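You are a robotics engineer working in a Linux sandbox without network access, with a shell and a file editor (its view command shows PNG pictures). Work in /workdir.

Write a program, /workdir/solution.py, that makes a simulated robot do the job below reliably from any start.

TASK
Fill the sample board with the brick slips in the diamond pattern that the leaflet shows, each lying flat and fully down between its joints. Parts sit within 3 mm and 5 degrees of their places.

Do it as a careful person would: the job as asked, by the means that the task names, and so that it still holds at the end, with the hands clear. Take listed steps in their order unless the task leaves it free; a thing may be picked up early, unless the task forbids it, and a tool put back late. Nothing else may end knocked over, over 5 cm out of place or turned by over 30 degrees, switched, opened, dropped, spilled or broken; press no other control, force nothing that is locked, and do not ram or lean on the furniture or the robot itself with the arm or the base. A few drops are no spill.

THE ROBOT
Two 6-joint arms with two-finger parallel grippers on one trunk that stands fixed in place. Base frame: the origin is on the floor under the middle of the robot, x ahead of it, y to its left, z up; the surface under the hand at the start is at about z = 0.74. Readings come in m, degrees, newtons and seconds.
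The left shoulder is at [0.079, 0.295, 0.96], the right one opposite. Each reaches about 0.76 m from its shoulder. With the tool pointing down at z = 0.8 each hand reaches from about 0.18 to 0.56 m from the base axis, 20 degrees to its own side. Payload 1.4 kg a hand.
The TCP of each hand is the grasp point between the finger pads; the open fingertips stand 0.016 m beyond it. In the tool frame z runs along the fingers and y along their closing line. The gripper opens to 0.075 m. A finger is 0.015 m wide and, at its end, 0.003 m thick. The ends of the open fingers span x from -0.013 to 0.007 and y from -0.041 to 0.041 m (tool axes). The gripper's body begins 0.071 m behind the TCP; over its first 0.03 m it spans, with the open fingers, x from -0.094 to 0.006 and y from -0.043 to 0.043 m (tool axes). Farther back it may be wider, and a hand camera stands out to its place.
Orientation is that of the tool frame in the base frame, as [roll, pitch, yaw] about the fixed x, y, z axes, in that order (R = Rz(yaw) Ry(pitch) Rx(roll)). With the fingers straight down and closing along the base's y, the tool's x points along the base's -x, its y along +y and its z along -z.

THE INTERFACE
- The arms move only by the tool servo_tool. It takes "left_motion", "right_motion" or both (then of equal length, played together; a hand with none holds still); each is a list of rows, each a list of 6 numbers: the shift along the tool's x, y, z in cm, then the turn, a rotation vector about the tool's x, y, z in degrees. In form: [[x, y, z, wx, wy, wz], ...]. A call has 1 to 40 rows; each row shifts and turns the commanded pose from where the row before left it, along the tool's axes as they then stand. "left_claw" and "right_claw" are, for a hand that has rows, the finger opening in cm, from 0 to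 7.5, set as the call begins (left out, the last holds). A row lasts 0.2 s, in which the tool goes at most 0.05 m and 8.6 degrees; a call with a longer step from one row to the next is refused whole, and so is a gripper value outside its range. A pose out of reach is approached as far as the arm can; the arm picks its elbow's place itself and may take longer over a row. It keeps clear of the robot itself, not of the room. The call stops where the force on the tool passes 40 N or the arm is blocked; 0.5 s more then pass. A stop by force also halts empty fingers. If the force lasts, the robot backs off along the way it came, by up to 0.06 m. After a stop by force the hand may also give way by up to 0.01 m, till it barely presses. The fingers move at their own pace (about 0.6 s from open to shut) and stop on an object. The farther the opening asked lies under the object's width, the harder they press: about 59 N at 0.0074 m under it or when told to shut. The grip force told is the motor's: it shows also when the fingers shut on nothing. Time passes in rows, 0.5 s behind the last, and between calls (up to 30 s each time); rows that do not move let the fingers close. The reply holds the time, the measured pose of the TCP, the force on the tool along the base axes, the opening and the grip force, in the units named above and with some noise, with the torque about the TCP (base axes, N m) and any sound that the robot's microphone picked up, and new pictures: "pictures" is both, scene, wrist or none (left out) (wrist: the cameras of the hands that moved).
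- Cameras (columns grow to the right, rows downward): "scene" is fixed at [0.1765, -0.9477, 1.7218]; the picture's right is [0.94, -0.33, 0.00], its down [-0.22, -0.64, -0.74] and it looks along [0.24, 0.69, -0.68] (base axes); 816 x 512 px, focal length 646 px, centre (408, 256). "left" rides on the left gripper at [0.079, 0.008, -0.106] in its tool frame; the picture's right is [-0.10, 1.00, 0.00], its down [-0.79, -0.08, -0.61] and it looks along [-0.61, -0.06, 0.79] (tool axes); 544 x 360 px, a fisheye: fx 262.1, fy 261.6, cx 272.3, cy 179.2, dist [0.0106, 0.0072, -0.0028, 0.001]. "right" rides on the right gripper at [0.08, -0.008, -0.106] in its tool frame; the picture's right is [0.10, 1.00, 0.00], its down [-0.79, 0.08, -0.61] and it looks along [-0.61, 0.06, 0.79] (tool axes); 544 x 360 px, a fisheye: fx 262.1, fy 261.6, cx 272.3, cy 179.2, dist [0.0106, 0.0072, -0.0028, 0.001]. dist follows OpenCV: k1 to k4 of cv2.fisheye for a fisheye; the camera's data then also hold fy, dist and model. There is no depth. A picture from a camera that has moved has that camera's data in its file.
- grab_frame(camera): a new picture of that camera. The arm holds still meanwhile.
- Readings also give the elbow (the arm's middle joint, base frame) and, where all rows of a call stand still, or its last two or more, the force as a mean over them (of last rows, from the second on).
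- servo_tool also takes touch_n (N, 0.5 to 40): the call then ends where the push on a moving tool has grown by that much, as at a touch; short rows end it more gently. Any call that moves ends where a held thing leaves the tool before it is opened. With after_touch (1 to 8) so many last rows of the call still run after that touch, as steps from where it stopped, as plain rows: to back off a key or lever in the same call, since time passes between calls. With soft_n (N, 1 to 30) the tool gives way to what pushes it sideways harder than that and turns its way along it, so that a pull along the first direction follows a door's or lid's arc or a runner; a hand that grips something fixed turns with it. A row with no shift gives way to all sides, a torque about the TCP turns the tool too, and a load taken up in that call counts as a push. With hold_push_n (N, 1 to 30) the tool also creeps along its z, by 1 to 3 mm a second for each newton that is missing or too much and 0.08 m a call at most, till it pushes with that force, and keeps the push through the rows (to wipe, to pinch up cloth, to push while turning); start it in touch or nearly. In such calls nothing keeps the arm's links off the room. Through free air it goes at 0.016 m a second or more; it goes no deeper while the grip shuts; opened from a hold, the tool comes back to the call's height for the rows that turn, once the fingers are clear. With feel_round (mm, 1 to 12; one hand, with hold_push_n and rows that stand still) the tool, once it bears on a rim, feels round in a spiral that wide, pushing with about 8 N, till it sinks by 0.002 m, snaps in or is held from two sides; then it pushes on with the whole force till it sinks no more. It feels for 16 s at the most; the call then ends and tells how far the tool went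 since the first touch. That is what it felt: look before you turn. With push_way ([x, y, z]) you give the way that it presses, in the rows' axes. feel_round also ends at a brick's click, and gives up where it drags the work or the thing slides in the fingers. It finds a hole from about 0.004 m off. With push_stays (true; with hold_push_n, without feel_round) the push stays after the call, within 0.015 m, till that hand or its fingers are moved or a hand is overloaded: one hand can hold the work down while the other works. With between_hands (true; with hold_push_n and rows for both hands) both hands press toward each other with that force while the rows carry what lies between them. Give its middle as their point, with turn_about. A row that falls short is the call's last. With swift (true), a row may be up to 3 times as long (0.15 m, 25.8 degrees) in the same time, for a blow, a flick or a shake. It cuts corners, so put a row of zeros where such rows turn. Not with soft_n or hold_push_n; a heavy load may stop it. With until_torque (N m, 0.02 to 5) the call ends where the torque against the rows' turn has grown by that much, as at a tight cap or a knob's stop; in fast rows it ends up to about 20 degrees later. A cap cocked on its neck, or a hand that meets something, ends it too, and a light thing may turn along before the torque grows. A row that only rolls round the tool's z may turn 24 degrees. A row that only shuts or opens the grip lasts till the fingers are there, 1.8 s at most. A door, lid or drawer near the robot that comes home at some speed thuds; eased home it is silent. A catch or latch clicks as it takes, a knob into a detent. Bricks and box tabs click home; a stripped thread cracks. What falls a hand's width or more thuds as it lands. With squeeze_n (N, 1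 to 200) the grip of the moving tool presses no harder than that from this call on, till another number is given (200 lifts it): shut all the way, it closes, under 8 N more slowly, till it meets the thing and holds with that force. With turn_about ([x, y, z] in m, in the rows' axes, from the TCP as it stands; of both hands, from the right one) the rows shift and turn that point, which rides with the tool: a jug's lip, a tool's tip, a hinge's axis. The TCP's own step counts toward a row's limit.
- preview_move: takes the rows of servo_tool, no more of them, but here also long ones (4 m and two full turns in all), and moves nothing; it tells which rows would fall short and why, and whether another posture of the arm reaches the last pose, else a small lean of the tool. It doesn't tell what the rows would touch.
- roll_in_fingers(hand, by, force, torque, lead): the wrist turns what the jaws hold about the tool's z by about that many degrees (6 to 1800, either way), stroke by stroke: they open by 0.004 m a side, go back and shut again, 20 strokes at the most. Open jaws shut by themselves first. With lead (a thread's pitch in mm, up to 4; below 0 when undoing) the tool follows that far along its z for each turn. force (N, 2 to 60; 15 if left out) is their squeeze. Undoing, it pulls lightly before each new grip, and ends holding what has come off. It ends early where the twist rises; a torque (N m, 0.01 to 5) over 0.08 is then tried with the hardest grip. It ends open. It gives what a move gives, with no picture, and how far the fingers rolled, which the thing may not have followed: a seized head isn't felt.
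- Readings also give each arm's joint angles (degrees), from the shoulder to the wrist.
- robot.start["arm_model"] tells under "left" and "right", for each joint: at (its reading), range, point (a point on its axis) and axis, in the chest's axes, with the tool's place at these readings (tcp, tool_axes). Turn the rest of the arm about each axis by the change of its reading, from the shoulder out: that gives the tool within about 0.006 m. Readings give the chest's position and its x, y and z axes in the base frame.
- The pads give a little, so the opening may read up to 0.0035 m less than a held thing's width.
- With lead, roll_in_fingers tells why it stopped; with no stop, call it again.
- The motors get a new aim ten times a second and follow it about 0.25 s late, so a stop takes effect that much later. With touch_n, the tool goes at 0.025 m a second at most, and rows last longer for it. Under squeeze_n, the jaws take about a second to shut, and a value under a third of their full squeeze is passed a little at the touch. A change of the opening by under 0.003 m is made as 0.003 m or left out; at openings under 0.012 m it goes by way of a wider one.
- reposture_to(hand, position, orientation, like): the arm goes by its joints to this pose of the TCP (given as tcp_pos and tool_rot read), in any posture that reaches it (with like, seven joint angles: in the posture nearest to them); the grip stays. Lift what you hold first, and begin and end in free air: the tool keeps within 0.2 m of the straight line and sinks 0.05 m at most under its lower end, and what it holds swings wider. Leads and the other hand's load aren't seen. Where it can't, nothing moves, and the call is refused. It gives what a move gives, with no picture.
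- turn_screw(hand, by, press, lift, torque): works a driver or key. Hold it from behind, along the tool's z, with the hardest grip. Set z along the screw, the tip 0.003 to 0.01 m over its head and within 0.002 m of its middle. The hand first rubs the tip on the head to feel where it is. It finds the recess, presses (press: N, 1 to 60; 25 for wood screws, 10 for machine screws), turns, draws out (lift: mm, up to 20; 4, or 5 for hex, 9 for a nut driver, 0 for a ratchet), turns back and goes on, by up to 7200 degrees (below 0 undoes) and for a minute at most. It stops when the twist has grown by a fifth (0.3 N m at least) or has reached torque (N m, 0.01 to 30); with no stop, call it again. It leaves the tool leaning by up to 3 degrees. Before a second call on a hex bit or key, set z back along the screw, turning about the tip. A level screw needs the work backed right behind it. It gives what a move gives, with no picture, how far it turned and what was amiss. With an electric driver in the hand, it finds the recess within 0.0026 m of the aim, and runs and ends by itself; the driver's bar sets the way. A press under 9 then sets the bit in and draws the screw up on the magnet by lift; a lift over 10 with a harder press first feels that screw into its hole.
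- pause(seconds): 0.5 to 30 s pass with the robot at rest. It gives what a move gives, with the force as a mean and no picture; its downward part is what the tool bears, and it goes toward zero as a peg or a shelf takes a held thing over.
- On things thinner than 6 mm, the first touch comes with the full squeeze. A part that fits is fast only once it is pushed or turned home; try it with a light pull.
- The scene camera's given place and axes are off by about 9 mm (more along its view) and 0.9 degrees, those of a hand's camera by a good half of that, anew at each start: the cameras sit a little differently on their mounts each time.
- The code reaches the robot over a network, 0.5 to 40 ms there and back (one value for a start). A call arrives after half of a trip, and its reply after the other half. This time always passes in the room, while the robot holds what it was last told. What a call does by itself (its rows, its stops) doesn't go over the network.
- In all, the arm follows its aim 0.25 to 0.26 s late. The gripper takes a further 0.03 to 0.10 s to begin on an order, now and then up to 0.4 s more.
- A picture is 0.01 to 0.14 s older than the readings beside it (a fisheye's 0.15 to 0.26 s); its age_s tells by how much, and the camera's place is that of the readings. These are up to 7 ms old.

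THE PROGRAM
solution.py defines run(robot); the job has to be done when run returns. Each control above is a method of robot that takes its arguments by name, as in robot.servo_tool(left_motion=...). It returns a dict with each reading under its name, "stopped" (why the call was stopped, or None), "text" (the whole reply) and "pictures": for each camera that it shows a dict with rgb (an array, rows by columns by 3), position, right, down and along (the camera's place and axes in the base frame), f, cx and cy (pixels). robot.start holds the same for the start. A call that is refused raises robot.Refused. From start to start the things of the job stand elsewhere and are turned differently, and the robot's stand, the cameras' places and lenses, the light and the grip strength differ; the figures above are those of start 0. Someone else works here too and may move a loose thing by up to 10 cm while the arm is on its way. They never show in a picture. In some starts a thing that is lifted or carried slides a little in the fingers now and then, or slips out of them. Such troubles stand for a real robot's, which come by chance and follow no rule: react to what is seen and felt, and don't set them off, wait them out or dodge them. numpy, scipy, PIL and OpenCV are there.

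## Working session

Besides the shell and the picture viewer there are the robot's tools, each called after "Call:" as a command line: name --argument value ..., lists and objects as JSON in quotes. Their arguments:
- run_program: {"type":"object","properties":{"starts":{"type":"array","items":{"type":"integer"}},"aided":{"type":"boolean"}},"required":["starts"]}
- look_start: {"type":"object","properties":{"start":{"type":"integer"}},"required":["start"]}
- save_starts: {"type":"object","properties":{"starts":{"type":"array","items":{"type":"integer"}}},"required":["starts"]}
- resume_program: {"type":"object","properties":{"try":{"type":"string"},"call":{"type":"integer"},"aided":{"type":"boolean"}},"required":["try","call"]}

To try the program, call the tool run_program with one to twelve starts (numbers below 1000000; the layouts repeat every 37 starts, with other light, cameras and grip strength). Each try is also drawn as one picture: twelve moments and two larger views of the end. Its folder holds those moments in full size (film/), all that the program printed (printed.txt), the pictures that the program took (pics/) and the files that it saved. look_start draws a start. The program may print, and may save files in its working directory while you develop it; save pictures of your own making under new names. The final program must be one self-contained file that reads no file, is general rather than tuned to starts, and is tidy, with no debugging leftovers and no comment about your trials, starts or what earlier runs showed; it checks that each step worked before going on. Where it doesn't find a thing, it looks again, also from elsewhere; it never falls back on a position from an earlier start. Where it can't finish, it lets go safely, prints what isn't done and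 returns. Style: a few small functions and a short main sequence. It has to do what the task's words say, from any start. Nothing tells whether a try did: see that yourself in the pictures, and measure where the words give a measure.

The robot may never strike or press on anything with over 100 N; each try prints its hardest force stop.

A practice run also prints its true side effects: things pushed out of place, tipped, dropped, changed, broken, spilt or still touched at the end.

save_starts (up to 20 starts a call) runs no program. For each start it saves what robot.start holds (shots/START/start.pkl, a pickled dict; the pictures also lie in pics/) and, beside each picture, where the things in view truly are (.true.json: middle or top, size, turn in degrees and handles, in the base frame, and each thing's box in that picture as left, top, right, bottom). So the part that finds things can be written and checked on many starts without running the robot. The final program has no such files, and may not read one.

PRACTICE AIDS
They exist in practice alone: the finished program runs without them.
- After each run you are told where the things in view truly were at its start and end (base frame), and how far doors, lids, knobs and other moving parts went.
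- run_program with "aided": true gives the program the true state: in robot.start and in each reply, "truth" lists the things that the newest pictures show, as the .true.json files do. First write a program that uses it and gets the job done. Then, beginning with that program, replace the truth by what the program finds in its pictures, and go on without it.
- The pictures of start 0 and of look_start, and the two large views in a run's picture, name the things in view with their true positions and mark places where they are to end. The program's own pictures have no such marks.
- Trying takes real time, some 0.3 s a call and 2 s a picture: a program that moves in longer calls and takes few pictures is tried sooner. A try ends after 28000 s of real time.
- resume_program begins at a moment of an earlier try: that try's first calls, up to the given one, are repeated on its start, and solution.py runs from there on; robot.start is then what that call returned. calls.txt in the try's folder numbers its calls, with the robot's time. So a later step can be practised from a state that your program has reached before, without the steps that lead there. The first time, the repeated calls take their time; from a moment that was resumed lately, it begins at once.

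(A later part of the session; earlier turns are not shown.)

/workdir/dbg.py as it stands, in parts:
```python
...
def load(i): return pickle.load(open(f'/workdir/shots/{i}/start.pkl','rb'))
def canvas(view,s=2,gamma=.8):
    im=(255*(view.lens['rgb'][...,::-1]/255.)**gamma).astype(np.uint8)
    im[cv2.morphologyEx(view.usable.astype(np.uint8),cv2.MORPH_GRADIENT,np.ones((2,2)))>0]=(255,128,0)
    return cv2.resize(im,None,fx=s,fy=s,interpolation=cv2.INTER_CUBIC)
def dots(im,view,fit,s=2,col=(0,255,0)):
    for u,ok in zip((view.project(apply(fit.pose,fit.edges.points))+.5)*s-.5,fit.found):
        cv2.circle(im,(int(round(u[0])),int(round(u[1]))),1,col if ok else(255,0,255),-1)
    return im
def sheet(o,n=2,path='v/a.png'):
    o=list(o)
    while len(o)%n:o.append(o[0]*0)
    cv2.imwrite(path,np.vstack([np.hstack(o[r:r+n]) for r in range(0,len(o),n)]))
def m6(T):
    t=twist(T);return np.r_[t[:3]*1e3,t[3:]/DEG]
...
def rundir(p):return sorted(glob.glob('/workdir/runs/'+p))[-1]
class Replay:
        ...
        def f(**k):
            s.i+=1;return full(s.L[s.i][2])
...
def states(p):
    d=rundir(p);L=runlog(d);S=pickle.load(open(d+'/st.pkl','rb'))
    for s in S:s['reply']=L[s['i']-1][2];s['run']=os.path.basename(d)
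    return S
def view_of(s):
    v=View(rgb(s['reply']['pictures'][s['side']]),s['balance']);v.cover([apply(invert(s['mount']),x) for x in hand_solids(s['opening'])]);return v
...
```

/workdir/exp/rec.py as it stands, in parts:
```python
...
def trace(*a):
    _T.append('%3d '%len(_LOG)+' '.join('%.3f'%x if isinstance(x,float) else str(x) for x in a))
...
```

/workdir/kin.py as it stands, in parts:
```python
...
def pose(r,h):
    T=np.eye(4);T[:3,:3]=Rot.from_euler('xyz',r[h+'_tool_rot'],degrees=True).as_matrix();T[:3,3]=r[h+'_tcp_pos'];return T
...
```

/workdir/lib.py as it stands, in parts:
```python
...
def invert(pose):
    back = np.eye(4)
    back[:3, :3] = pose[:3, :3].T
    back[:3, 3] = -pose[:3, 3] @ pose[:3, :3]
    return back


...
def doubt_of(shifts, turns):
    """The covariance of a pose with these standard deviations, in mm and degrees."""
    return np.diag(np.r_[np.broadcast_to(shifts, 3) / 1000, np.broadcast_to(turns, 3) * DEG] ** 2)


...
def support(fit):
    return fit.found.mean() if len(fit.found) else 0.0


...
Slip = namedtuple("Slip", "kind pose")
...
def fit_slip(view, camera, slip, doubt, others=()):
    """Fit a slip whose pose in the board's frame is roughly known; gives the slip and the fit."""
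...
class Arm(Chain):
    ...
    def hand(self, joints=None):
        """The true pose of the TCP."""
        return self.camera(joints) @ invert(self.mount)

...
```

View /workdir/v/a.png

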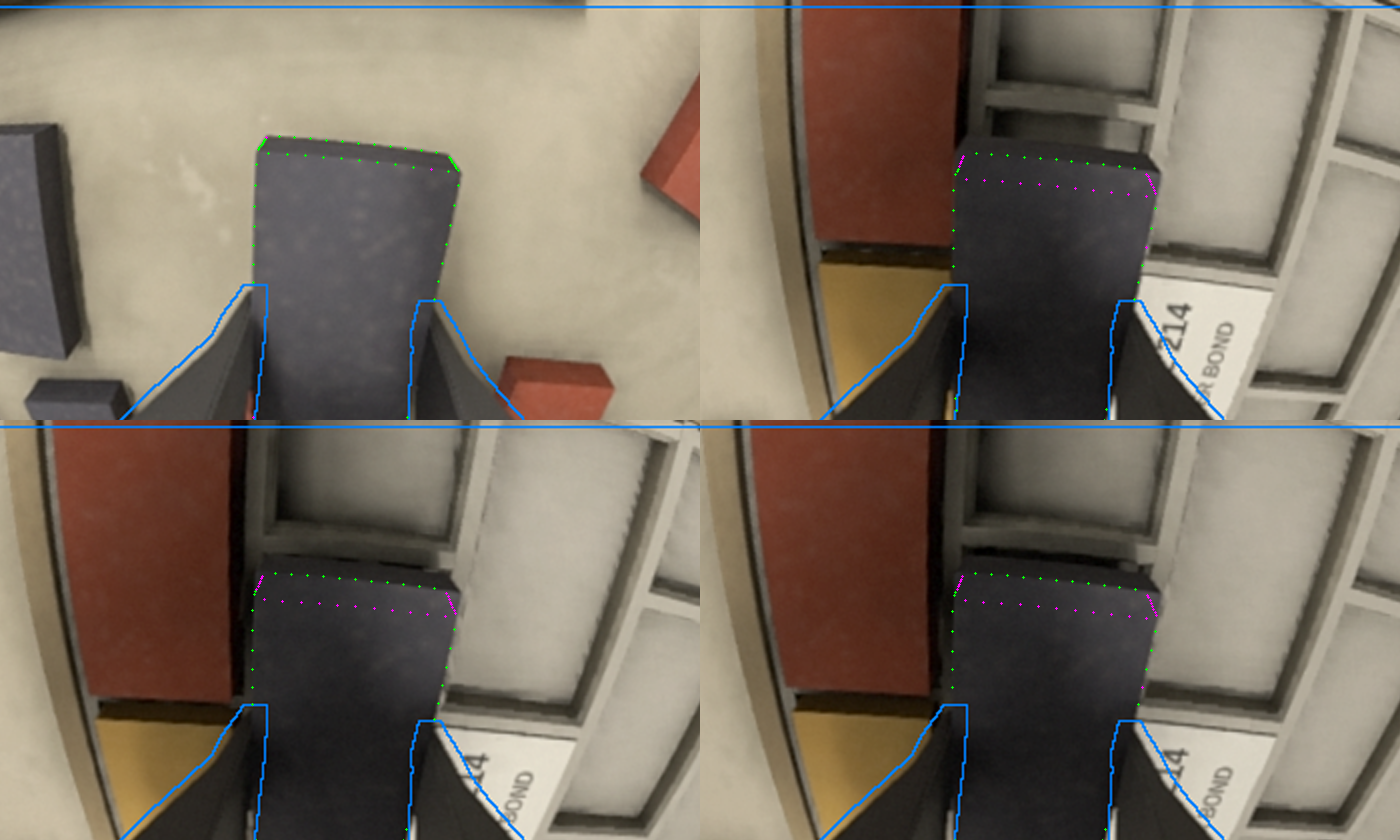

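```bash
cd /workdir && cat > t5.py <<'EOF'
from dbg import *
import sys
np.set_printoptions(precision=1,suppress=True,linewidth=220)
def one(run):
    out=[];n=0
    for s in states(run):
        if s['who']!='regard' or not s['held']:continue
        n+=1
        v=view_of(s);held=Slip(*s['held']);cam=s['cam0'];hand=cam@invert(s['mount'])
        guess,turn=Slip(held.kind,hand@held.pose),np.kron(np.eye(2),held.pose[:3,:3])
        F=[fit_slip(v,cam,guess,turn.T@doubt_of(*sp)@turn)[1] for sp in ((.5,.4),((3,1,1.5),(3,2,1)),((10,1,5),(3,12,1)))]
        S=[support(f) for f in F];M=[m6(invert(held.pose)@s['mount']@f.pose) for f in F]
        cur=2 if S[2]>S[1]+.1 else 1
        if S[0]>S[cur]+.03 or S[cur]<.7:out.append('%s %d %s sup %.2f %.2f %.2f  tight %s cur %s'%(run,s['i'],held.kind,*S,M[0],M[cur]))
    return out+['%s n=%d'%(run,n)]
if __name__=='__main__':
    from multiprocessing import Pool
    R=[os.path.basename(d) for d in sorted(glob.glob('runs/03[489]_*')+glob.glob('runs/043_*')) if os.path.exists(d+'/st.pkl')]
    with Pool(2) as P:
        for o in P.map(one,R,1):print('\n'.join(o))
EOF
time python t5.py
```

```text
034_start118 n=48
034_start130 61 red sup 0.91 0.84 0.84  tight [ 0.4 -0.1 -0.7 -0.   0.2  0.1] cur [ 0.4 -0.1 -0.8 -0.2  0.2  0.1]
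034_start130 n=51
034_start75 254 grey sup 0.94 0.90 0.88  tight [ 0.1  0.1 -0.1  0.1 -0.2  0. ] cur [ 0.2  0.3  0.1  1.4 -0.4 -0.2]
034_start75 314 grey sup 0.62 0.69 0.70  tight [ 0.  -0.1  0.2  0.   0.1  0. ] cur [ 0.4 -0.8  0.2 -1.1 -1.   0.8]
034_start75 346 half sup 0.92 0.83 0.79  tight [ 0.1  0.1  0.1  0.1 -0.   0. ] cur [ 0.1  0.3  0.3  0.3 -0.3  0.2]
034_start75 n=50
034_start76 n=51
034_start82 n=48
034_start85 310 half sup 0.81 0.67 0.70  tight [ 0.  0. -0. -0.  0.  0.] cur [ 0.2  0.3  0.6 -1.2 -0.3  0.4]
034_start85 n=50
038_start21 149 grey sup 0.84 0.79 0.84  tight [ 0.1  0.1  0.1 -0.   0.1  0. ] cur [ 0.1  0.1 -0.5  0.5 -0.3  0.1]
038_start21 176 half sup 0.61 0.62 0.71  tight [ 0.2  0.  -0.2 -0.1  0.1  0.1] cur [ 0.3 -0.4  3.4 -8.4  0.3  0.4]
038_start21 n=48
038_start23 251 grey sup 0.72 0.69 0.68  tight [ 0.1  0.  -0.   0.   0.1 -0. ] cur [ 0.5  0.1  0.2  0.3 -0.   0. ]
038_start23 549 red sup 0.99 0.87 0.87  tight [ 0.3 -0.1  0.2 -0.2 -0.  -0.1] cur [ 0.7 -0.2  0.4 -1.1 -0.2 -0.1]
038_start23 n=48
038_start60 n=47
038_start61 93 red sup 0.90 0.85 0.85  tight [ 0.  -0.  -0.   0.   0.2  0. ] cur [-0.  -0.   0.2  0.2  0.8  0.1]
038_start61 133 grey sup 0.52 0.41 0.52  tight [-0.3 -0.1  0.  -0.  -0.2 -0.1] cur [-1.6  0.1  6.8  0.2 11.9  0.1]
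038_start61 137 grey sup 0.45 0.42 0.55  tight [-0.2 -0.  -0.  -0.1 -0.2 -0.2] cur [-1.7  0.3  5.3 -0.1 11.3 -0.2]
038_start61 155 grey sup 0.52 0.67 0.64  tight [-0.3  0.3 -0.  -0.   0.1  0.2] cur [-0.3  0.3  0.5  1.   3.1  0.7]
038_start61 157 grey sup 0.29 0.70 0.69  tight [ 0.2 -0.1 -0.1 -0.  -0.   0. ] cur [ 0.6 -0.5 -2.9 -0.9  1.9 -0. ]
038_start61 241 grey sup 0.27 0.24 0.33  tight [-0.2 -0.   0.2  0.  -0.1 -0. ] cur [-3.4  0.1  0.3  0.3 -0.4  0.1]
038_start61 245 grey sup 0.33 0.35 0.56  tight [-0.3 -0.1  0.   0.  -0.1 -0.1] cur [-1.7 -0.3  5.1  0.3 10.6  0.6]
038_start61 276 grey sup 0.24 0.46 0.55  tight [-0.1 -0.   0.1  0.  -0.1  0. ] cur [ 0.8  0.5 -1.6  1.5 -2.9 -0.5]
038_start61 280 grey sup 0.33 0.46 0.49  tight [-0.  -0.   0.1  0.  -0.1  0.1] cur [ 0.5 -0.6 -1.7 -0.1 -2.8  1. ]
038_start61 307 grey sup 0.37 0.37 0.56  tight [ 0.5  0.1 -0.2  0.   0.1  0.3] cur [-1.3 -0.4  3.4  0.3 12.6  0.9]
038_start61 309 grey sup 0.24 0.42 0.44  tight [ 0.6  0.1 -0.5  0.  -0.   0.1] cur [-3.2 -0.2 -2.  -0.4 -4.1  0.8]
038_start61 313 grey sup 0.15 0.26 0.31  tight [ 0.6 -0.  -0.1  0.   0.1  0.1] cur [ 0.7 -0.5 -1.3  0.8 -0.6  0.7]
038_start61 339 grey sup 0.35 0.63 0.64  tight [ 0.7 -0.5  0.   0.   0.  -0.1] cur [ 1.3 -0.8 -2.1 -2.9  2.3 -1.3]
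038_start61 n=54
039_start134 256 grey sup 0.87 0.84 0.85  tight [ 0.3  0.  -0.   0.1 -0.2  0.1] cur [ 0.7  0.1  0.2  0.1 -0.4  0.1]
039_start134 n=52
039_start58 86 red sup 0.82 0.77 0.77  tight [-0.6 -0.1 -0.5 -0.   0.2  0.2] cur [-0.5 -0.1 -1.5 -0.9  0.2  0.1]
039_start58 88 red sup 1.00 0.96 0.96  tight [-0.2  0.  -0.2  0.  -0.1 -0. ] cur [-0.3  0.1 -0.2  0.1 -0.5 -0.2]
039_start58 140 grey sup 0.64 0.64 0.67  tight [-0.   0.1 -0.  -0.   0.1  0.1] cur [ 0.1  0.1  0.5 -0.8 -1.  -0.4]
039_start58 164 half sup 0.76 0.70 0.70  tight [-0. -0.  0. -0. -0.  0.] cur [ 0.1  0.2  3.3 -6.  -0.1  0.4]
039_start58 379 grey sup 0.44 0.67 0.69  tight [ 0.4  0.4 -0.5 -0.1  0.1 -0. ] cur [ 0.5  0.5  0.  -4.4  1.  -0.6]
039_start58 386 grey sup 0.89 0.80 0.80  tight [ 0.2 -0.2  0.1 -0.   0.1  0.3] cur [ 0.3 -0.3  0.3 -0.8  0.2  0.6]
039_start58 n=48
039_start60 135 grey sup 0.89 0.86 0.86  tight [-0.3  0.1  0.1 -0.1  0.  -0.1] cur [-0.4  0.   0.1 -0.9  0.2 -0.1]
039_start60 211 grey sup 0.90 0.86 0.87  tight [ 0.1 -0.   0.1  0.  -0.   0. ] cur [ 0.2 -0.   0.2  0.2 -0.1  0.1]
039_start60 n=48
039_start81 164 half sup 0.98 0.94 0.94  tight [-0.1  0.  -0.   0.  -0.2  0.1] cur [-0.1  0.   0.   0.1 -0.7  0.1]
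039_start81 443 red sup 1.00 0.96 0.96  tight [ 0.2 -0.   0.3  0.1 -0.2  0.2] cur [ 0.4  0.1  0.5  0.8 -0.4  0.2]
039_start81 n=50
039_start93 61 red sup 0.93 0.88 0.85  tight [ 0.5  0.1 -0.6 -0.  -0.   0.1] cur [ 0.6  0.  -0.6 -0.1 -0.1  0.1]
039_start93 162 half sup 1.00 0.96 0.96  tight [-0.1 -0.   0.  -0.  -0.2  0. ] cur [-0.1 -0.   0.1 -0.1 -0.7 -0.1]
039_start93 n=51
039_start97 115 grey sup 0.75 0.68 0.70  tight [-0.2  0.2 -0.3  0.1 -0.3  0.1] cur [ 0.   0.3  0.1  0.9 -0.7 -0.2]
039_start97 210 grey sup 0.50 0.65 0.66  tight [ 0.   0.3  0.1 -0.  -0.   0.1] cur [-4.7 -0.  -0.5  0.3 -4.1  0.5]
039_start97 216 grey sup 0.46 0.63 0.63  tight [-0.4 -0.2 -0.4  0.  -0.3 -0. ] cur [-0.7 -0.3 -1.  -0.5 -1.  -0. ]
039_start97 220 grey sup 0.59 0.59 0.54  tight [ 0.1  0.1  0.1  0.  -0.   0.1] cur [ 0.3  0.1  0.5  0.1 -0.3  0.1]
039_start97 226 grey sup 0.54 0.57 0.57  tight [-0.3  0.  -0.2 -0.  -0.3 -0.1] cur [-0.4  0.1 -0.3  0.3 -0.8 -0.1]
039_start97 230 grey sup 0.60 0.62 0.62  tight [-0.2  0.1 -0.1 -0.  -0.3  0.1] cur [-0.   0.   0.4  0.1 -1.1 -0. ]
039_start97 294 grey sup 0.83 0.79 0.78  tight [-0.   0.1 -0.2 -0.  -0.   0. ] cur [-0.1  0.1 -0.3 -0.3 -0.   0. ]
039_start97 527 red sup 0.89 0.86 0.88  tight [-0.   0.   0.2  0.  -0.2  0. ] cur [ 0.2  0.   0.6  0.4 -0.5 -0.1]
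039_start97 n=54
043_start134 n=50
043_start171 135 grey sup 0.85 0.79 0.79  tight [-0.2  0.1 -0.2  0.1  0.   0. ] cur [-0.3  0.2 -0.3  0.   0.9 -0.1]
043_start171 n=54
043_start51 473 red sup 0.82 0.76 0.78  tight [ 0.2  0.   0.1 -0.  -0.2 -0. ] cur [ 0.5  0.1 -0.1 -0.2  0.3 -0.1]
043_start51 n=51
043_start58 150 grey sup 0.86 0.83 0.83  tight [ 0.  -0.1  0.2 -0.   0.   0. ] cur [ 0.  -0.1  0.4 -0.3  0.   0. ]
043_start58 176 half sup 0.77 0.50 0.70  tight [ 0.   0.1  0.  -0.1  0.  -0. ] cur [ 0.3  1.   4.7 -8.  -0.   0.7]
043_start58 n=48
043_start84 335 half sup 0.96 0.92 0.94  tight [ 0.1  0.1 -0.1  0.1  0.  -0.1] cur [-0.   0.3  0.   0.4  0.4 -0.3]
043_start84 n=50
043_start97 112 grey sup 0.62 0.64 0.65  tight [-0.  -0.1 -0.2  0.1 -0.3 -0.1] cur [-4.9 -0.1 -1.7  0.8 -4.7  0.2]
043_start97 116 grey sup 0.61 0.62 0.62  tight [ 0.1  0.1 -0.  -0.  -0.1  0. ] cur [ 0.2  0.1  0.3 -0.5 -0.5  0.1]
043_start97 123 grey sup 0.63 0.63 0.62  tight [-0.2  0.1 -0.1  0.  -0.2 -0.2] cur [-0.1  0.1  0.1  0.3 -0.4 -0.3]
043_start97 127 grey sup 0.63 0.61 0.61  tight [ 0. -0.  0. -0. -0. -0.] cur [ 0.1 -0.   0.1 -0.1 -0.1 -0. ]
043_start97 132 grey sup 0.61 0.63 0.63  tight [-0.1 -0.  -0.2  0.  -0.2  0.1] cur [-0.2 -0.  -0.2 -0.  -0.5  0.1]
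043_start97 136 grey sup 0.61 0.62 0.61  tight [ 0.   0.   0.1  0.   0.  -0.1] cur [ 0.1  0.1  0.2  0.6  0.  -0.2]
043_start97 243 grey sup 0.66 0.67 0.73  tight [ 0.3 -0.   0.1 -0.1  0.  -0.1] cur [ 0.6 -0.1  0.9 -0.2 -0.4 -0.3]
043_start97 260 grey sup 0.47 0.63 0.63  tight [-0.5 -0.3  0.4 -0.  -0.  -0.3] cur [-3.2 -0.  -1.1 -0.1  0.9  0.1]
043_start97 n=52
real	0m43.290s
user	1m20.349s
sys	0m4.176s
```

```bash
cd /workdir && cat > t4.py <<'EOF'
from dbg import *
import sys
o=[]
for run,idx in (('038_start61',(129,133,137,241,276,313)),('043_start58',(176,)),('039_start97',(210,)),('039_start58',(379,))):
  for s in states(run):
    if s['i'] in idx and s['held']:
        v=view_of(s);held=Slip(*s['held']);cam=s['cam0'];hand=cam@invert(s['mount'])
        guess,turn=Slip(held.kind,hand@held.pose),np.kron(np.eye(2),held.pose[:3,:3])
        F=fit_slip(v,cam,guess,turn.T@doubt_of(.5,.4)@turn)[1]
        im=dots(canvas(v),v,F)[80:520,300:780].copy();cv2.putText(im,'%s %d %.2f'%(run[4:],s['i'],support(F)),(5,20),0,.6,(0,255,255),1);o.append(im)
        print(run,s['i'],s['balance'])
sheet(o,3)
EOF
python t4.py
```

```text
038_start61 133 [0.98 0.96 1.06]
038_start61 137 [0.98 0.96 1.06]
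038_start61 241 [0.98 0.96 1.06]
038_start61 276 [0.98 0.96 1.06]
038_start61 313 [0.98 0.96 1.06]
043_start58 176 [0.96 0.96 1.09]
039_start97 210 [0.93 0.98 1.11]
039_start58 379 [0.93 0.98 1.12]
```

View /workdir/v/a.png

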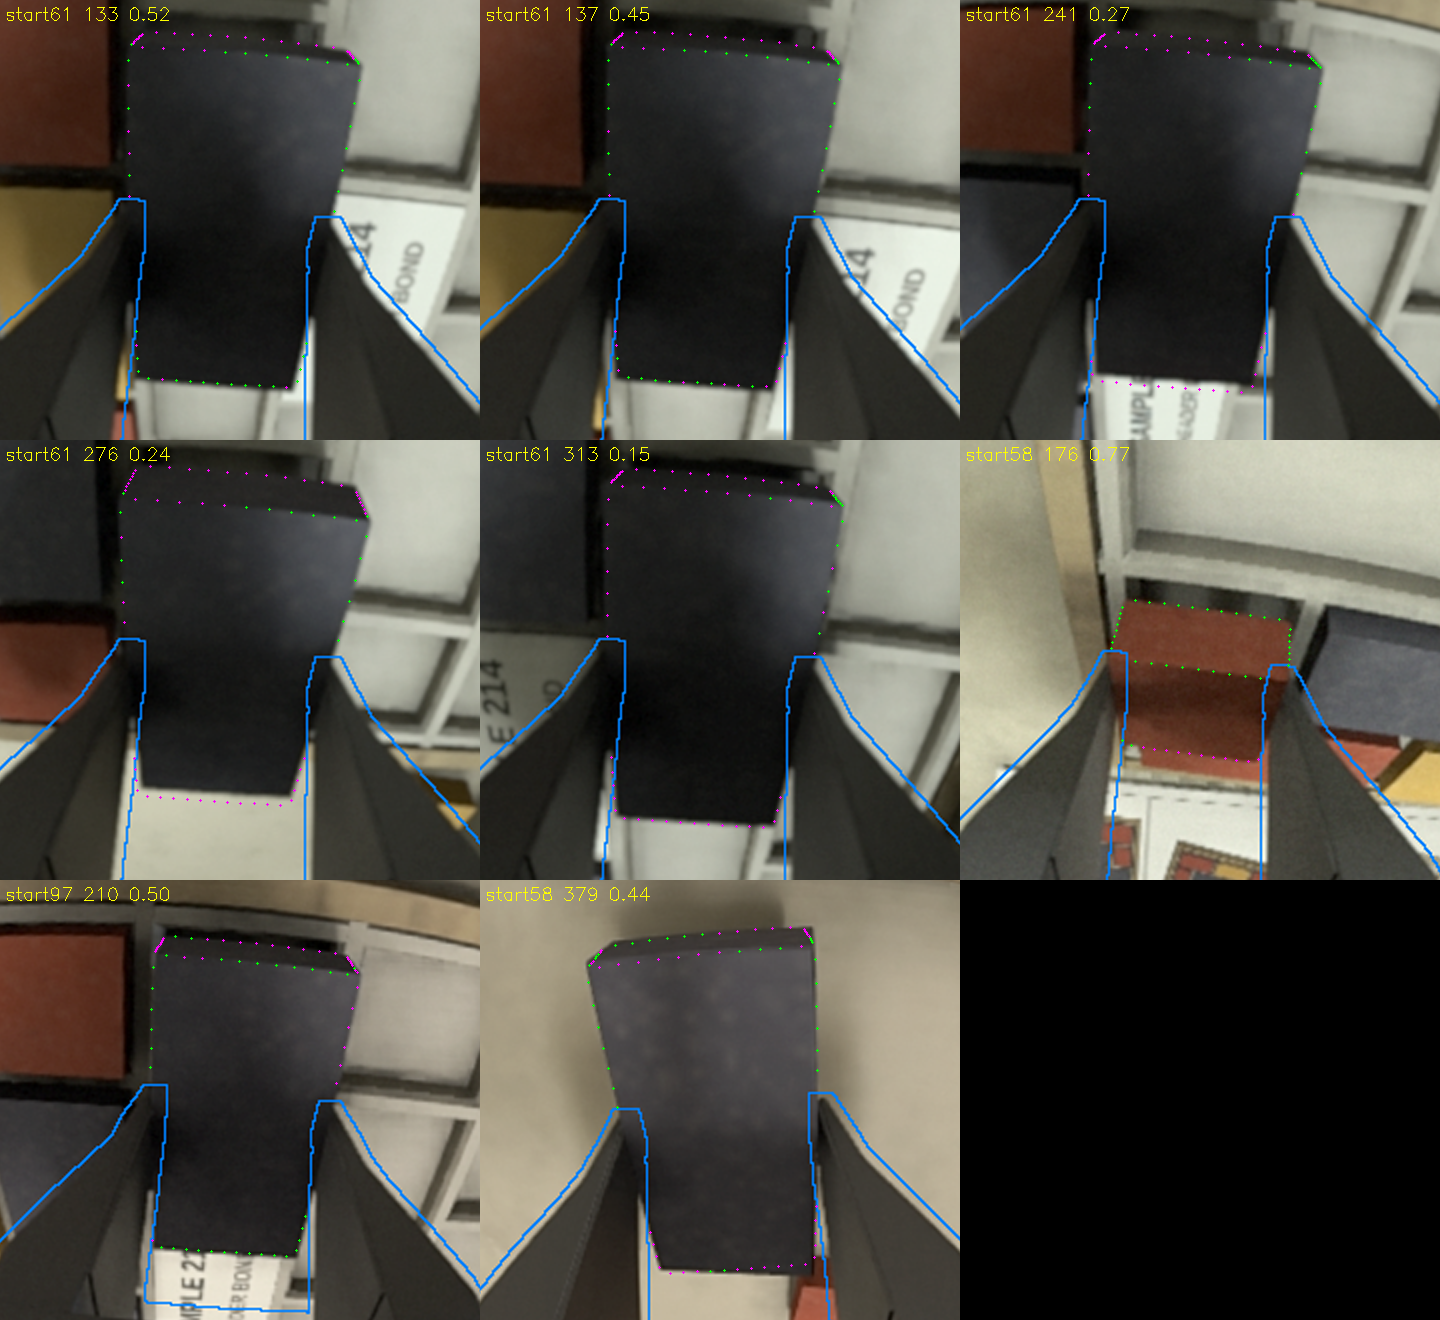

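```bash
cd /workdir && cat > t6.py <<'EOF'
from dbg import *
import sys,copy
np.set_printoptions(precision=1,suppress=True,linewidth=220)
SP=((.5,.4),((3,1,1.5),(3,2,1)),((10,1,5),(3,12,1)))
def fitv(v,s,held,off,rule):
    cam=s['cam0'];hand=cam@invert(s['mount']);w=copy.copy(v)
    if held.kind=='grey':w.image=v.image+np.float32([0,0,off])
    guess,turn=Slip(held.kind,hand@held.pose),np.kron(np.eye(2),held.pose[:3,:3])
    F=[fit_slip(w,cam,guess,turn.T@doubt_of(*sp)@turn)[1] if b>-1 else None for sp,b in zip(SP,rule)]
    f=max([(support(f)+b,n,f) for n,(f,b) in enumerate(zip(F,rule)) if f is not None],key=lambda x:x[0])[2]
    return (Slip(held.kind,s['mount']@f.pose) if support(f)>.6 else held),support(f)
V={'A':(0,(-9,0,-.1)),'B1':(1,(-9,0,-.1)),'B2':(2,(-9,0,-.1)),'C0':(0,(.0,0,-.1)),'C1':(1,(.0,0,-.1)),'C2':(2,(0,0,-.1)),'D1':(1,(.06,0,-.1)),'D2':(2,(.06,0,-.1))}
def one(run):
    out=[];T=open(rundir(run)+'/trace.txt').read().split('\n');picks=[int(l.split()[0]) for l in T if ' width ' in l];cur=None
    for s in states(run):
        if s['who']!='regard' or not s['held']:continue
        k=max(p for p in picks if p<=s['i']);first=k!=cur;cur=k
        if first:H={n:Slip(*s['held']) for n in V}
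        v=view_of(s);row={}
        for n,(off,rule) in V.items():
            if H[n].kind!='grey' and off:continue
            new,sup=fitv(v,s,H[n],off,rule)
            d=m6(invert(H[n].pose)@new.pose);H[n]=new;row[n]=(d,sup)
        out.append((run,s['i'],s['held'][0],first,row))
    return out
if __name__=='__main__':
    from multiprocessing import Pool
    R=[os.path.basename(d) for d in sorted(glob.glob('runs/03[3489]_*')+glob.glob('runs/043_*')) if os.path.exists(d+'/st.pkl')]
    with Pool(2) as P:O=sum(P.map(one,R,1),[])
    pickle.dump(O,open('t6.pkl','wb'))
EOF
time python t6.py; cat > t7.py <<'EOF'
import pickle,numpy as np
np.set_printoptions(precision=1,suppress=True,linewidth=250)
O=pickle.load(open('t6.pkl','rb'))
for kind in('grey','red','yellow','half'):
    R=[o for o in O if o[2]==kind and not o[3]]
    for n in R[0][4]:
        d=np.array([o[4][n][0] for o in R]);s=np.array([o[4][n][1] for o in R]);j=np.hypot(d[:,0],d[:,1])
        print(kind,n,len(R),'jump med %.2f p90 %.2f  >1: %d >2: %d  rot>2: %d  sup med %.2f <.6: %d <.7: %d'%(np.median(j),np.percentile(j,90),(j>1).sum(),(j>2).sum(),(np.abs(d[:,3:]).max(1)>2).sum(),np.median(s),(s<.6).sum(),(s<.7).sum()))
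for o in O:
    if not o[3] and max(np.hypot(*r[0][:2]) for r in o[4].values())>1.5:
        print(o[0],o[1],o[2],' '.join('%s %.1f/%.0f/%.2f'%(n,r[0][0],r[0][4],r[1]) for n,r in o[4].items()))
EOF
python t7.py
```

```text
grey A 358 jump med 0.21 p90 0.51  >1: 6 >2: 3  rot>2: 20  sup med 0.89 <.6: 10 <.7: 26
grey B1 358 jump med 0.17 p90 0.47  >1: 7 >2: 4  rot>2: 17  sup med 0.91 <.6: 4 <.7: 10
grey B2 358 jump med 0.16 p90 0.40  >1: 0 >2: 0  rot>2: 15  sup med 0.91 <.6: 0 <.7: 0
grey C0 358 jump med 0.18 p90 0.47  >1: 5 >2: 3  rot>2: 20  sup med 0.90 <.6: 10 <.7: 23
grey C1 358 jump med 0.15 p90 0.45  >1: 7 >2: 4  rot>2: 17  sup med 0.91 <.6: 4 <.7: 10
grey C2 358 jump med 0.13 p90 0.35  >1: 0 >2: 0  rot>2: 15  sup med 0.91 <.6: 0 <.7: 0
grey D1 358 jump med 0.13 p90 0.32  >1: 3 >2: 1  rot>2: 13  sup med 0.90 <.6: 3 <.7: 11
grey D2 358 jump med 0.12 p90 0.28  >1: 0 >2: 0  rot>2: 13  sup med 0.90 <.6: 0 <.7: 2
red A 244 jump med 0.08 p90 0.25  >1: 0 >2: 0  rot>2: 2  sup med 0.98 <.6: 0 <.7: 0
red C0 244 jump med 0.08 p90 0.20  >1: 0 >2: 0  rot>2: 2  sup med 0.99 <.6: 0 <.7: 0
yellow A 112 jump med 0.08 p90 0.25  >1: 0 >2: 0  rot>2: 2  sup med 1.00 <.6: 0 <.7: 0
yellow C0 112 jump med 0.08 p90 0.20  >1: 0 >2: 0  rot>2: 2  sup med 1.00 <.6: 0 <.7: 0
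half A 228 jump med 0.16 p90 0.39  >1: 6 >2: 2  rot>2: 11  sup med 0.98 <.6: 0 <.7: 5
half C0 228 jump med 0.11 p90 0.37  >1: 4 >2: 2  rot>2: 9  sup med 0.98 <.6: 0 <.7: 3
033_start74 155 grey A 4.7/4/0.89 B1 0.1/1/0.96 B2 0.5/-0/0.96 C0 4.7/4/0.89 C1 0.1/1/0.96 C2 0.5/-0/0.96 D1 0.1/0/0.91 D2 0.4/0/0.93
033_start91 343 half A 0.2/-1/0.83 C0 0.3/-1/0.83
034_start75 371 half A -0.2/0/0.90 C0 -0.2/0/0.90
038_start61 133 grey A 0.0/0/0.52 B1 -3.6/-3/0.63 B2 0.0/-0/0.81 C0 0.0/0/0.52 C1 -0.1/-0/0.66 C2 0.0/-0/0.81 D1 -0.1/-0/0.66 D2 -0.1/-0/0.80
038_start61 137 grey A 0.0/0/0.55 B1 0.0/-0/0.66 B2 0.2/-0/0.79 C0 0.0/0/0.55 C1 -3.5/-3/0.68 C2 0.2/-0/0.79 D1 0.1/-0/0.63 D2 0.1/-0/0.74
038_start61 245 grey A 0.0/0/0.56 B1 -3.8/-5/0.62 B2 0.2/-0/0.82 C0 0.0/0/0.56 C1 -3.8/-5/0.62 C2 0.1/-0/0.82 D1 -3.8/-5/0.62 D2 0.1/-0/0.82
039_start97 210 grey A -4.7/-4/0.65 B1 -0.1/0/0.78 B2 -0.1/0/0.76 C0 -4.7/-4/0.65 C1 -0.1/-0/0.79 C2 -0.1/0/0.76 D1 0.1/-0/0.73 D2 0.1/0/0.76
039_start97 220 grey A 0.0/0/0.59 B1 -4.8/-6/0.60 B2 0.1/0/0.78 C0 0.0/0/0.59 C1 -4.8/-6/0.61 C2 0.1/0/0.78 D1 -0.0/-0/0.64 D2 -0.0/-0/0.76
039_start97 226 grey A 0.0/0/0.57 B1 5.5/3/0.78 B2 0.0/-1/0.81 C0 0.0/0/0.57 C1 5.5/3/0.75 C2 0.0/-1/0.81 D1 -0.0/-0/0.69 D2 -0.2/-0/0.79
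043_start97 112 grey A -4.9/-5/0.64 B1 -0.1/-0/0.86 B2 -0.0/-0/0.88 C0 -4.9/-5/0.64 C1 -0.1/-0/0.86 C2 -0.0/-0/0.88 D1 -0.1/-0/0.86 D2 -0.1/-0/0.86
real	2m52.552s
user	5m25.502s
sys	0m6.107s
```

```bash
cd /workdir && ls && wc -l src/* && cat build.sh mk.sh final.sh && cat ed.py
```

```text
an1.py
an10.py
an11.py
an12.py
an13.py
an14.py
an15.py
an16.py
an17.py
an18.py
an19.py
an2.py
an20.py
an21.py
an22.py
an23.py
an24.py
an25.py
an26.py
an27.py
an28.py
an29.py
an3.py
an30.py
an31.py
an32.py
an33.py
an34.py
an35.py
an36.py
an37.py
an38.py
an39.py
an4.py
an40.py
an41.py
an42.py
an43.py
an44.py
an45.py
an46.py
an47.py
an48.py
an49.py
an5.py
an50.py
an51.py
an6.py
an7.py
an8.py
an9.py
bf.py
boards.pkl
build.sh
cal.pkl
dbg.py
ed.py
ev.py
ev2.py
ev3.py
ev4.py
ev5.py
ev6.py
exp
final.sh
final_v1.py
finger.pkl
fit0.pkl
home.pkl
home2.pkl
kin.py
lay.py
lib.py
lint.py
mk.sh
mkd.sh
mko.sh
mkr.py
odd.sh
pics
reach.py
runs
shots
show.py
sim.py
sim2.py
solution.py
src
src_old
src_v1
src_v2
src_v3
src_v4
src_v5
start0
t.py
t2.py
t3.py
t4.py
t5.py
t6.pkl
t6.py
t7.py
tk.py
tr.sh
v
   77 src/a_geom.py
  151 src/b_view.py
  138 src/c_models.py
   83 src/d_chain.py
  234 src/e_finding.py
  261 src/f_arm.py
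  238 src/g_plan.py
  322 src/h_job.py
 1504 total
#!/bin/bash
cd /workdir; cat src/[a-y]_*.py > lib.py
#!/bin/bash
cd /workdir; ./build.sh; cat lib.py exp/rec.py > solution.py; python -c "import ast;ast.parse(open('solution.py').read())"
#!/bin/bash
cd /workdir; ./build.sh; grep -v '^ *trace(' lib.py > solution.py; python lint.py solution.py
def sub(path,*pairs):
    s=open('/workdir/src/'+path).read()
    for a,b in zip(pairs[::2],pairs[1::2]):
        assert s.count(a)==1,(path,a,s.count(a))
        s=s.replace(a,b)
    open('/workdir/src/'+path,'w').write(s)
```

```bash
cd /workdir && cat src/h_job.py
```

```text
# ---------------------------------------------------------------- the job

PARK, PARK_YAW = (0.24, 0.55, 0.95), 150
STROKE = 0.065                              # a slip is slid no farther than this before it is looked at again


class Job:
    """What is known of the board and the slips, and the skills that change it."""

    def __init__(self, robot):
        self.arms = [Arm(robot, side) for side in ("left", "right")]
        self.pockets = sorted(leaflet_pockets(), key=lambda pocket: (pocket.course, abs(pocket.middle[1])))
        # The loose slips, those in the last picture, and those that don't show from where the hand starts for them.
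        self.loose, self.fresh, self.hidden = [], [], []
        self.working = None

    def slips(self):
        return self.loose + seated(self.pockets)

    def unfilled(self):
        return [pocket for pocket in self.pockets if not pocket.filled]

    def arms_by_turn(self):
        return sorted(self.arms, key=lambda arm: arm is not self.working)

    def headroom(self):
        """The height at which things pass safely over all slips."""
        return max([0.01] + [slip_corners(slip)[:, 2].max() for slip in self.loose]) + 0.018

    def use(self, arm):
        """Take the other arm out of this one's way."""
        other, self.working = self.working, arm
        if other not in (None, arm):
            park = invert(other.board()) @ downward(np.multiply(PARK, (1, other.sign, 1)), other.sign * PARK_YAW)
            other.travel([park], self.headroom() + 0.02)
            self.fresh = []

    def visit(self, arm, hand, opening=0.075):
        """Bring an empty hand to a pose."""
        self.use(arm)
        if arm.hand()[2, 3] < 0.03:
            arm.rise()
        return arm.travel([hand], self.headroom() + 0.01, claw=opening)

    def track(self, arm, view):
        """Correct the arm's errors by the board in its picture, if that is seen well; gives the camera's pose."""
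        for more_doubt, least_support, least_found in ((0, 0.62, 50), (doubt_of(10, 2), 0.72, 100)):
            fit = fit_board(view, invert(arm.camera()), arm.board_doubt() + more_doubt, self.pockets, self.loose)
            trace("board" if least_found == 50 else "WIDE", support(fit), len(fit.found), m6(arm.camera() @ fit.pose))
            if support(fit) > least_support and fit.found.sum() > least_found:
                arm.learn(fit)
                break
            if len(fit.found) < 100:
                break
        return arm.camera()

    def find_board(self, arm):
        """Find the board, and learn the arm's errors by seeing it from several sides."""
        for place in ((-0.02, 0.04, 0.16), (0.06, 0.0, 0.19), (-0.08, 0.1, 0.19)):
            self.visit(arm, downward(np.multiply(place, (1, arm.sign, 1)), arm.sign * 90))
            fingers_seen, view = arm.fit_fingers(), arm.view()
            fits = [fit_board(view, guess, doubt_of(6, 2.5), self.pockets, [])
                    for guess in board_guesses(view, arm.camera(), self.pockets)]
            fit = max(fits, key=lambda fit: fit.found.sum())
            trace("first", fingers_seen, support(fit), len(fit.found))
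            if fingers_seen and support(fit) > 0.75 and fit.found.sum() > 150:
                arm.learn(fit)
                arm.balance = white_balance(view, arm.camera(), self.pockets)
                break
        else:
            return False
        for place, yaw in (((-0.04, 0.03, 0.1), 180), ((0, 0.16, 0.1), 100)):
            self.visit(arm, downward(np.multiply(place, (1, arm.sign, 1)), arm.sign * yaw))
            self.track(arm, arm.view())
        return True

    def survey(self):
        """With each arm, find the board and then the slips on its side; tells whether both found the board."""
        for arm in self.arms:
            arm.reposture([PARK[0], arm.sign * PARK[1], PARK[2]], [180, 0, arm.sign * PARK_YAW])
        for arm in self.arms[::-1]:
            if not self.find_board(arm):
                return False
            for x in (-0.1, 0.02, 0.14):
                self.gaze(arm, (x, arm.sign * 0.39, TABLE), 0.33, strays=False)
        return True

    def scan(self, arm, strays=False):
        """Bring the list of loose slips up to date by a new picture."""
        view = arm.view()
        camera, colours = self.track(arm, view), colour_maps(view)
        for pocket in self.unfilled():
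            home, placed = Slip(pocket.kind, pocket.seat), seated(self.pockets)
            if colour_share(view, colours, camera, home) > 0.6 and lies_home(view, camera, pocket, placed):
                pocket.filled = True
                self.loose = [slip for slip in self.loose if not overlap(slip, home)]
        self.fresh = find_slips(view, camera, seated(self.pockets), self.loose, strays or any(map(raised, self.loose)))
        self.loose = self.fresh + [slip for slip in self.loose if not any(overlap(slip, new) for new in self.fresh)
                                   and colour_share(view, colours, camera, slip) > -0.2]
        trace("scan", len(self.loose), [(s.kind, *m6(s.pose).round().astype(int).tolist()) for s in self.fresh])

    def gaze(self, arm, point, distance=0.25, strays=True):
        """Look for slips round a point, if the arm can get a view of it."""
        hand = best_gaze(arm, np.array(point), distance)
        if hand is not None:
            self.visit(arm, hand, 0)
            self.scan(arm, strays)

    def search(self):
        """Look over the whole of the table that the arms reach."""
        trace("SEARCH")
        for arm in self.arms_by_turn():
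            for x, y in itertools.product((-0.1, 0.05, 0.2), (0.08, 0.26, 0.44)):
                self.gaze(arm, (x, arm.sign * y, TABLE))

    def choose(self, pocket):
        """The next move toward filling a pocket, or None; strays and far slips are taken first."""
        arms, slips = self.arms_by_turn(), self.slips()
        choices = [(-2 * slip.pose[0, 3] - 3 * raised(slip) - 0.3 * self.just_seen(slip), slip)
                   for slip in self.loose if slip.kind == pocket.kind]
        cost, move = cheapest([best_remedy(arms, slip, pocket, slips) for _, slip in choices])
        trace("CHOSE remedy", cost, m6(move.slip.pose), move.push, move.way * 1000) if move else None
        if choices and (cost == np.inf or pocket.nudges >= 3):
            cost, move = cheapest([(cost + pocket.nudges, move), best_delivery(arms, choices, pocket, slips)])
            trace("CHOSE", pocket.kind, pocket.course, cost, move and (type(move).__name__, getattr(move, "target", 0) is LABEL, move.arm.side, m6(move.slip.pose)))
        return move if cost < np.inf else None

    def just_seen(self, slip):
        return any(slip is new for new in self.fresh)

    def sighted(self, move):
        """Whether the move's slip has just been seen by its arm and, if possible, from where the move begins."""
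        hidden = any(overlap(move.slip, slip) for slip in self.hidden)
        return (move.arm is self.working and self.just_seen(move.slip)
                and (isinstance(move, Slide) or hidden or hovers(move.arm, move.hand)))

    def sight(self, move):
        """Look at the move's slip from where the move begins or, if it does not show there, from aside."""
        if isinstance(move, Carry):
            if not self.visit(move.arm, shifted(move.hand, EZ * HOVER), move.opening):
                move.arm.failed.append(move.hand)
            self.scan(move.arm)
            if any(overlap(move.slip, slip) for slip in self.fresh):
                return
            self.hidden.append(move.slip)
        trace("ASIDE")
        self.take_off_list(move.slip)
        self.gaze(move.arm, move.slip.pose[:3, 3], 0.22)

    def take_off_list(self, slip):
        self.loose, self.fresh = [other for other in self.loose if other is not slip], []

    def regard(self, arm, held):
        """How the slip lies in the hand by a new picture, or None if it is gone; also tracks the board."""
        view = arm.view()
        if abs(arm.opening - span(held)) > 0.004:
            trace("GONE")
            return None
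        guess, turn = Slip(held.kind, arm.hand() @ held.pose), np.kron(np.eye(2), held.pose[:3, :3])
        fit, slid = (fit_slip(view, arm.camera(), guess, turn.T @ doubt_of(*spread) @ turn)[1]
                     for spread in (((3, 1, 1.5), (3, 2, 1)), ((10, 1, 5), (3, 12, 1))))
        if support(slid) > support(fit) + 0.1:
            fit = slid
        trace("held", fit is slid, support(fit), len(fit.found), m6(invert(held.pose) @ arm.mount @ fit.pose))
        view.cover([apply(fit.pose, corners(SIZE[held.kind]))])
        self.track(arm, view)
        return Slip(held.kind, arm.mount @ fit.pose) if support(fit) > 0.6 else held

    def approach(self, move, height, opening):
        """Bring the hand to a height over the move's pose; tells whether it has come near."""
        if not hovers(move.arm, move.hand) or abs(move.arm.opening - opening) > 0.02:
            self.visit(move.arm, shifted(move.hand, EZ * HOVER), opening)
        near = hovers(move.arm, move.hand)
        if near:
            move.arm.go(shifted(move.hand, EZ * height), claw=opening, step=0.02)
        return near

    def pick(self, move):
        """Take the slip and lift it; gives how it lies in the hand, or None."""
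        arm = move.arm
        if self.approach(move, 0.03, move.opening) and arm.reach_down(move.hand):
            arm.claw(0)
            trace("width", arm.opening, arm.reply[arm.side + "_grip_force"])
            if abs(arm.opening - span(move.held)) < 0.004:
                self.take_off_list(move.slip)
                arm.rise()
                return self.regard(arm, move.held)
            arm.claw(move.opening)
        trace("NOPICK")
        arm.failed.append(move.hand)
        return None

    def bring(self, arm, held, hand):
        """Carry the held slip to above this pose of the hand, coming in from the side rather than over laid slips."""
        load, start = slip_corners(held), arm.hand()[:3, 3]
        way = [shifted(hand, EZ * (self.headroom() - apply(hand, load)[:, 2].min()))]
        if start[0] > hand[0, 3] and abs(start[1]) > 0.22:
            way.insert(0, shifted(way[0], EY * (np.sign(start[1]) * 0.24 - hand[1, 3])))
        return arm.travel(way, self.headroom(), [load])

    def lower(self, arm, held, hand):
        """Lower the slip till the fingertips reach the joints, a tilted one low edge first; tells if it sank."""
        rest = shifted(hand, EZ * max(0, -apply(hand, hand_points(span(held)))[:, 2].min()))
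        low_side = unit((hand @ held.pose)[:3, 2] * (1, 1, 0))
        arm.go(shifted(rest, 0.004 * (low_side - EZ)), step=0.004, free=False)
        load = slip_corners(held)
        trace("DOWN", (apply(arm.hand(), load) - apply(rest, load))[:, 2].max() * 1000, 0, low_side)
        return (apply(arm.hand(), load) - apply(rest, load))[:, 2].max() < 0.0055

    def set_down(self, arm, held, target):
        """Bring the held slip onto its target, again if it catches on a joint; tells whether it may be let go."""
        for attempt in range(3):
            _, hand = best_setting(arm, held, target)
            if hand is None or not self.bring(arm, held, hand):
                trace("NOSETTING", hand is None)
                return False
            goal = hand @ held.pose
            trace("setting", np.degrees(np.arccos(min(1, goal[2, 2]))), m6(held.pose))
            for heights, within in (([0.026, 0.021, 0.018], 0.003), ([0.015, 0.013], 0.0009)):
                held = self.regard(arm, held)
                if held is None:
                    return False
                hand = goal @ invert(held.pose)
                arm.close_in(hand, heights, within)
            trace("off" if arm.miss(shifted(hand, EZ * 0.013)) < 0.005 else "MISSED", m6(invert(goal) @ arm.hand() @ held.pose))
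            if arm.miss(shifted(hand, EZ * 0.013)) < 0.005 and (self.lower(arm, held, hand) or attempt == 2):
                return True
        return False

    def carry(self, move, pocket):
        arm = move.arm
        held = self.pick(move)
        done = held is not None and self.set_down(arm, held, move.target)
        if not done and arm.opening > 0.01 and held is not None:
            arm.travel([shifted(move.hand, EZ * HOVER)], self.headroom() + 0.02)
            arm.go(shifted(move.hand, EZ * 0.004), free=False)
        arm.claw(span(move.held) + 0.007)
        arm.rise()
        if done and move.target is pocket.seat:
            pocket.filled = True
            pocket.filled = pocket in self.confirm(arm, [pocket])

    def slide(self, move, pocket):
        """Push a slip with the shut fingertips, or press on it and drag it."""
        arm, steps = move.arm, ([0.012, 0.002], 0.0015) if move.push else ([0.012], 0.002)
        if self.approach(move, 0.02, 0) and arm.close_in(move.hand, *steps):
            if move.push:
                arm.go(move.hand, shifted(move.hand, move.way), step=0.003, free=False)
            else:
                arm.drag(move.hand, min(np.linalg.norm(move.way) + 0.008, STROKE) * unit(move.way))
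        arm.rise()
        arm.failed.append(move.hand)
        pocket.nudges += on_board(move.slip)

    def confirm(self, arm, pockets):
        """Those of the pockets that a new picture shows to be rightly filled."""
        view = arm.view()
        camera = self.track(arm, view)
        return [pocket for pocket in pockets if lies_home(view, camera, pocket, seated(self.pockets))]

    def count(self, kind):
        return sum(slip.kind == kind for slip in self.slips())

    def make(self, move, pocket):
        """Make a move; unless it filled the pocket, look back along its way till the slip is found again."""
        count = self.count(pocket.kind)
        (self.carry if isinstance(move, Carry) else self.slide)(move, pocket)
        self.take_off_list(move.slip)
        start, end = move.slip.pose[:2, 3], move.arm.hand()[:2, 3]
        for share, distance in ((1, 0.24), (0.65, 0.27), (0.3, 0.25), (0, 0.3)):
            if self.count(pocket.kind) < count:
                self.gaze(move.arm, (*(start + share * (end - start)), 0), distance)

    def fill(self, pocket):
        """Make moves till the pocket is filled, searching once if none can be made."""
        searched = False
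        for _ in range(20):
            move = None if pocket.filled else self.choose(pocket)
            if move is None and (searched or pocket.filled):
                return
            if move is None:
                searched = True
                self.search()
            elif not self.sighted(move):
                self.sight(move)
            else:
                self.make(move, pocket)

    def inspect(self):
        """Look at all filled pockets again; those that pass in no view count as unfilled."""
        trace("INSPECT")
        doubted = [pocket for pocket in self.pockets if pocket.filled]
        for arm in self.arms_by_turn():
            for pocket in [pocket for pocket in doubted if arm.sign * pocket.middle[1] > -0.06]:
                hand = best_gaze(arm, pocket.middle, 0.22) if pocket in doubted else None
                if hand is not None:
                    self.visit(arm, hand, 0)
                    passed = self.confirm(arm, doubted)
                    doubted = [other for other in doubted if other not in passed]
        for pocket in doubted:
            pocket.filled = False
        for pocket in doubted:
            trace("DOUBTED", pocket.kind, pocket.course, pocket.middle[1])
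            self.gaze(self.arms[int(pocket.middle[1] < 0)], pocket.middle)


def run(robot):
    job = Job(robot)
    if not job.survey():
        print("Not done: the sample board was not found.")
        return
    for _ in range(3):
        for pocket in job.unfilled():
            job.fill(pocket)
        job.inspect()
        if not job.unfilled():
            break
    job.use(None)
    for pocket in job.unfilled():
        print(f"Not done: no {pocket.kind} slip lies at y = {pocket.middle[1]:.3f} m in course {pocket.course + 1}.")
```

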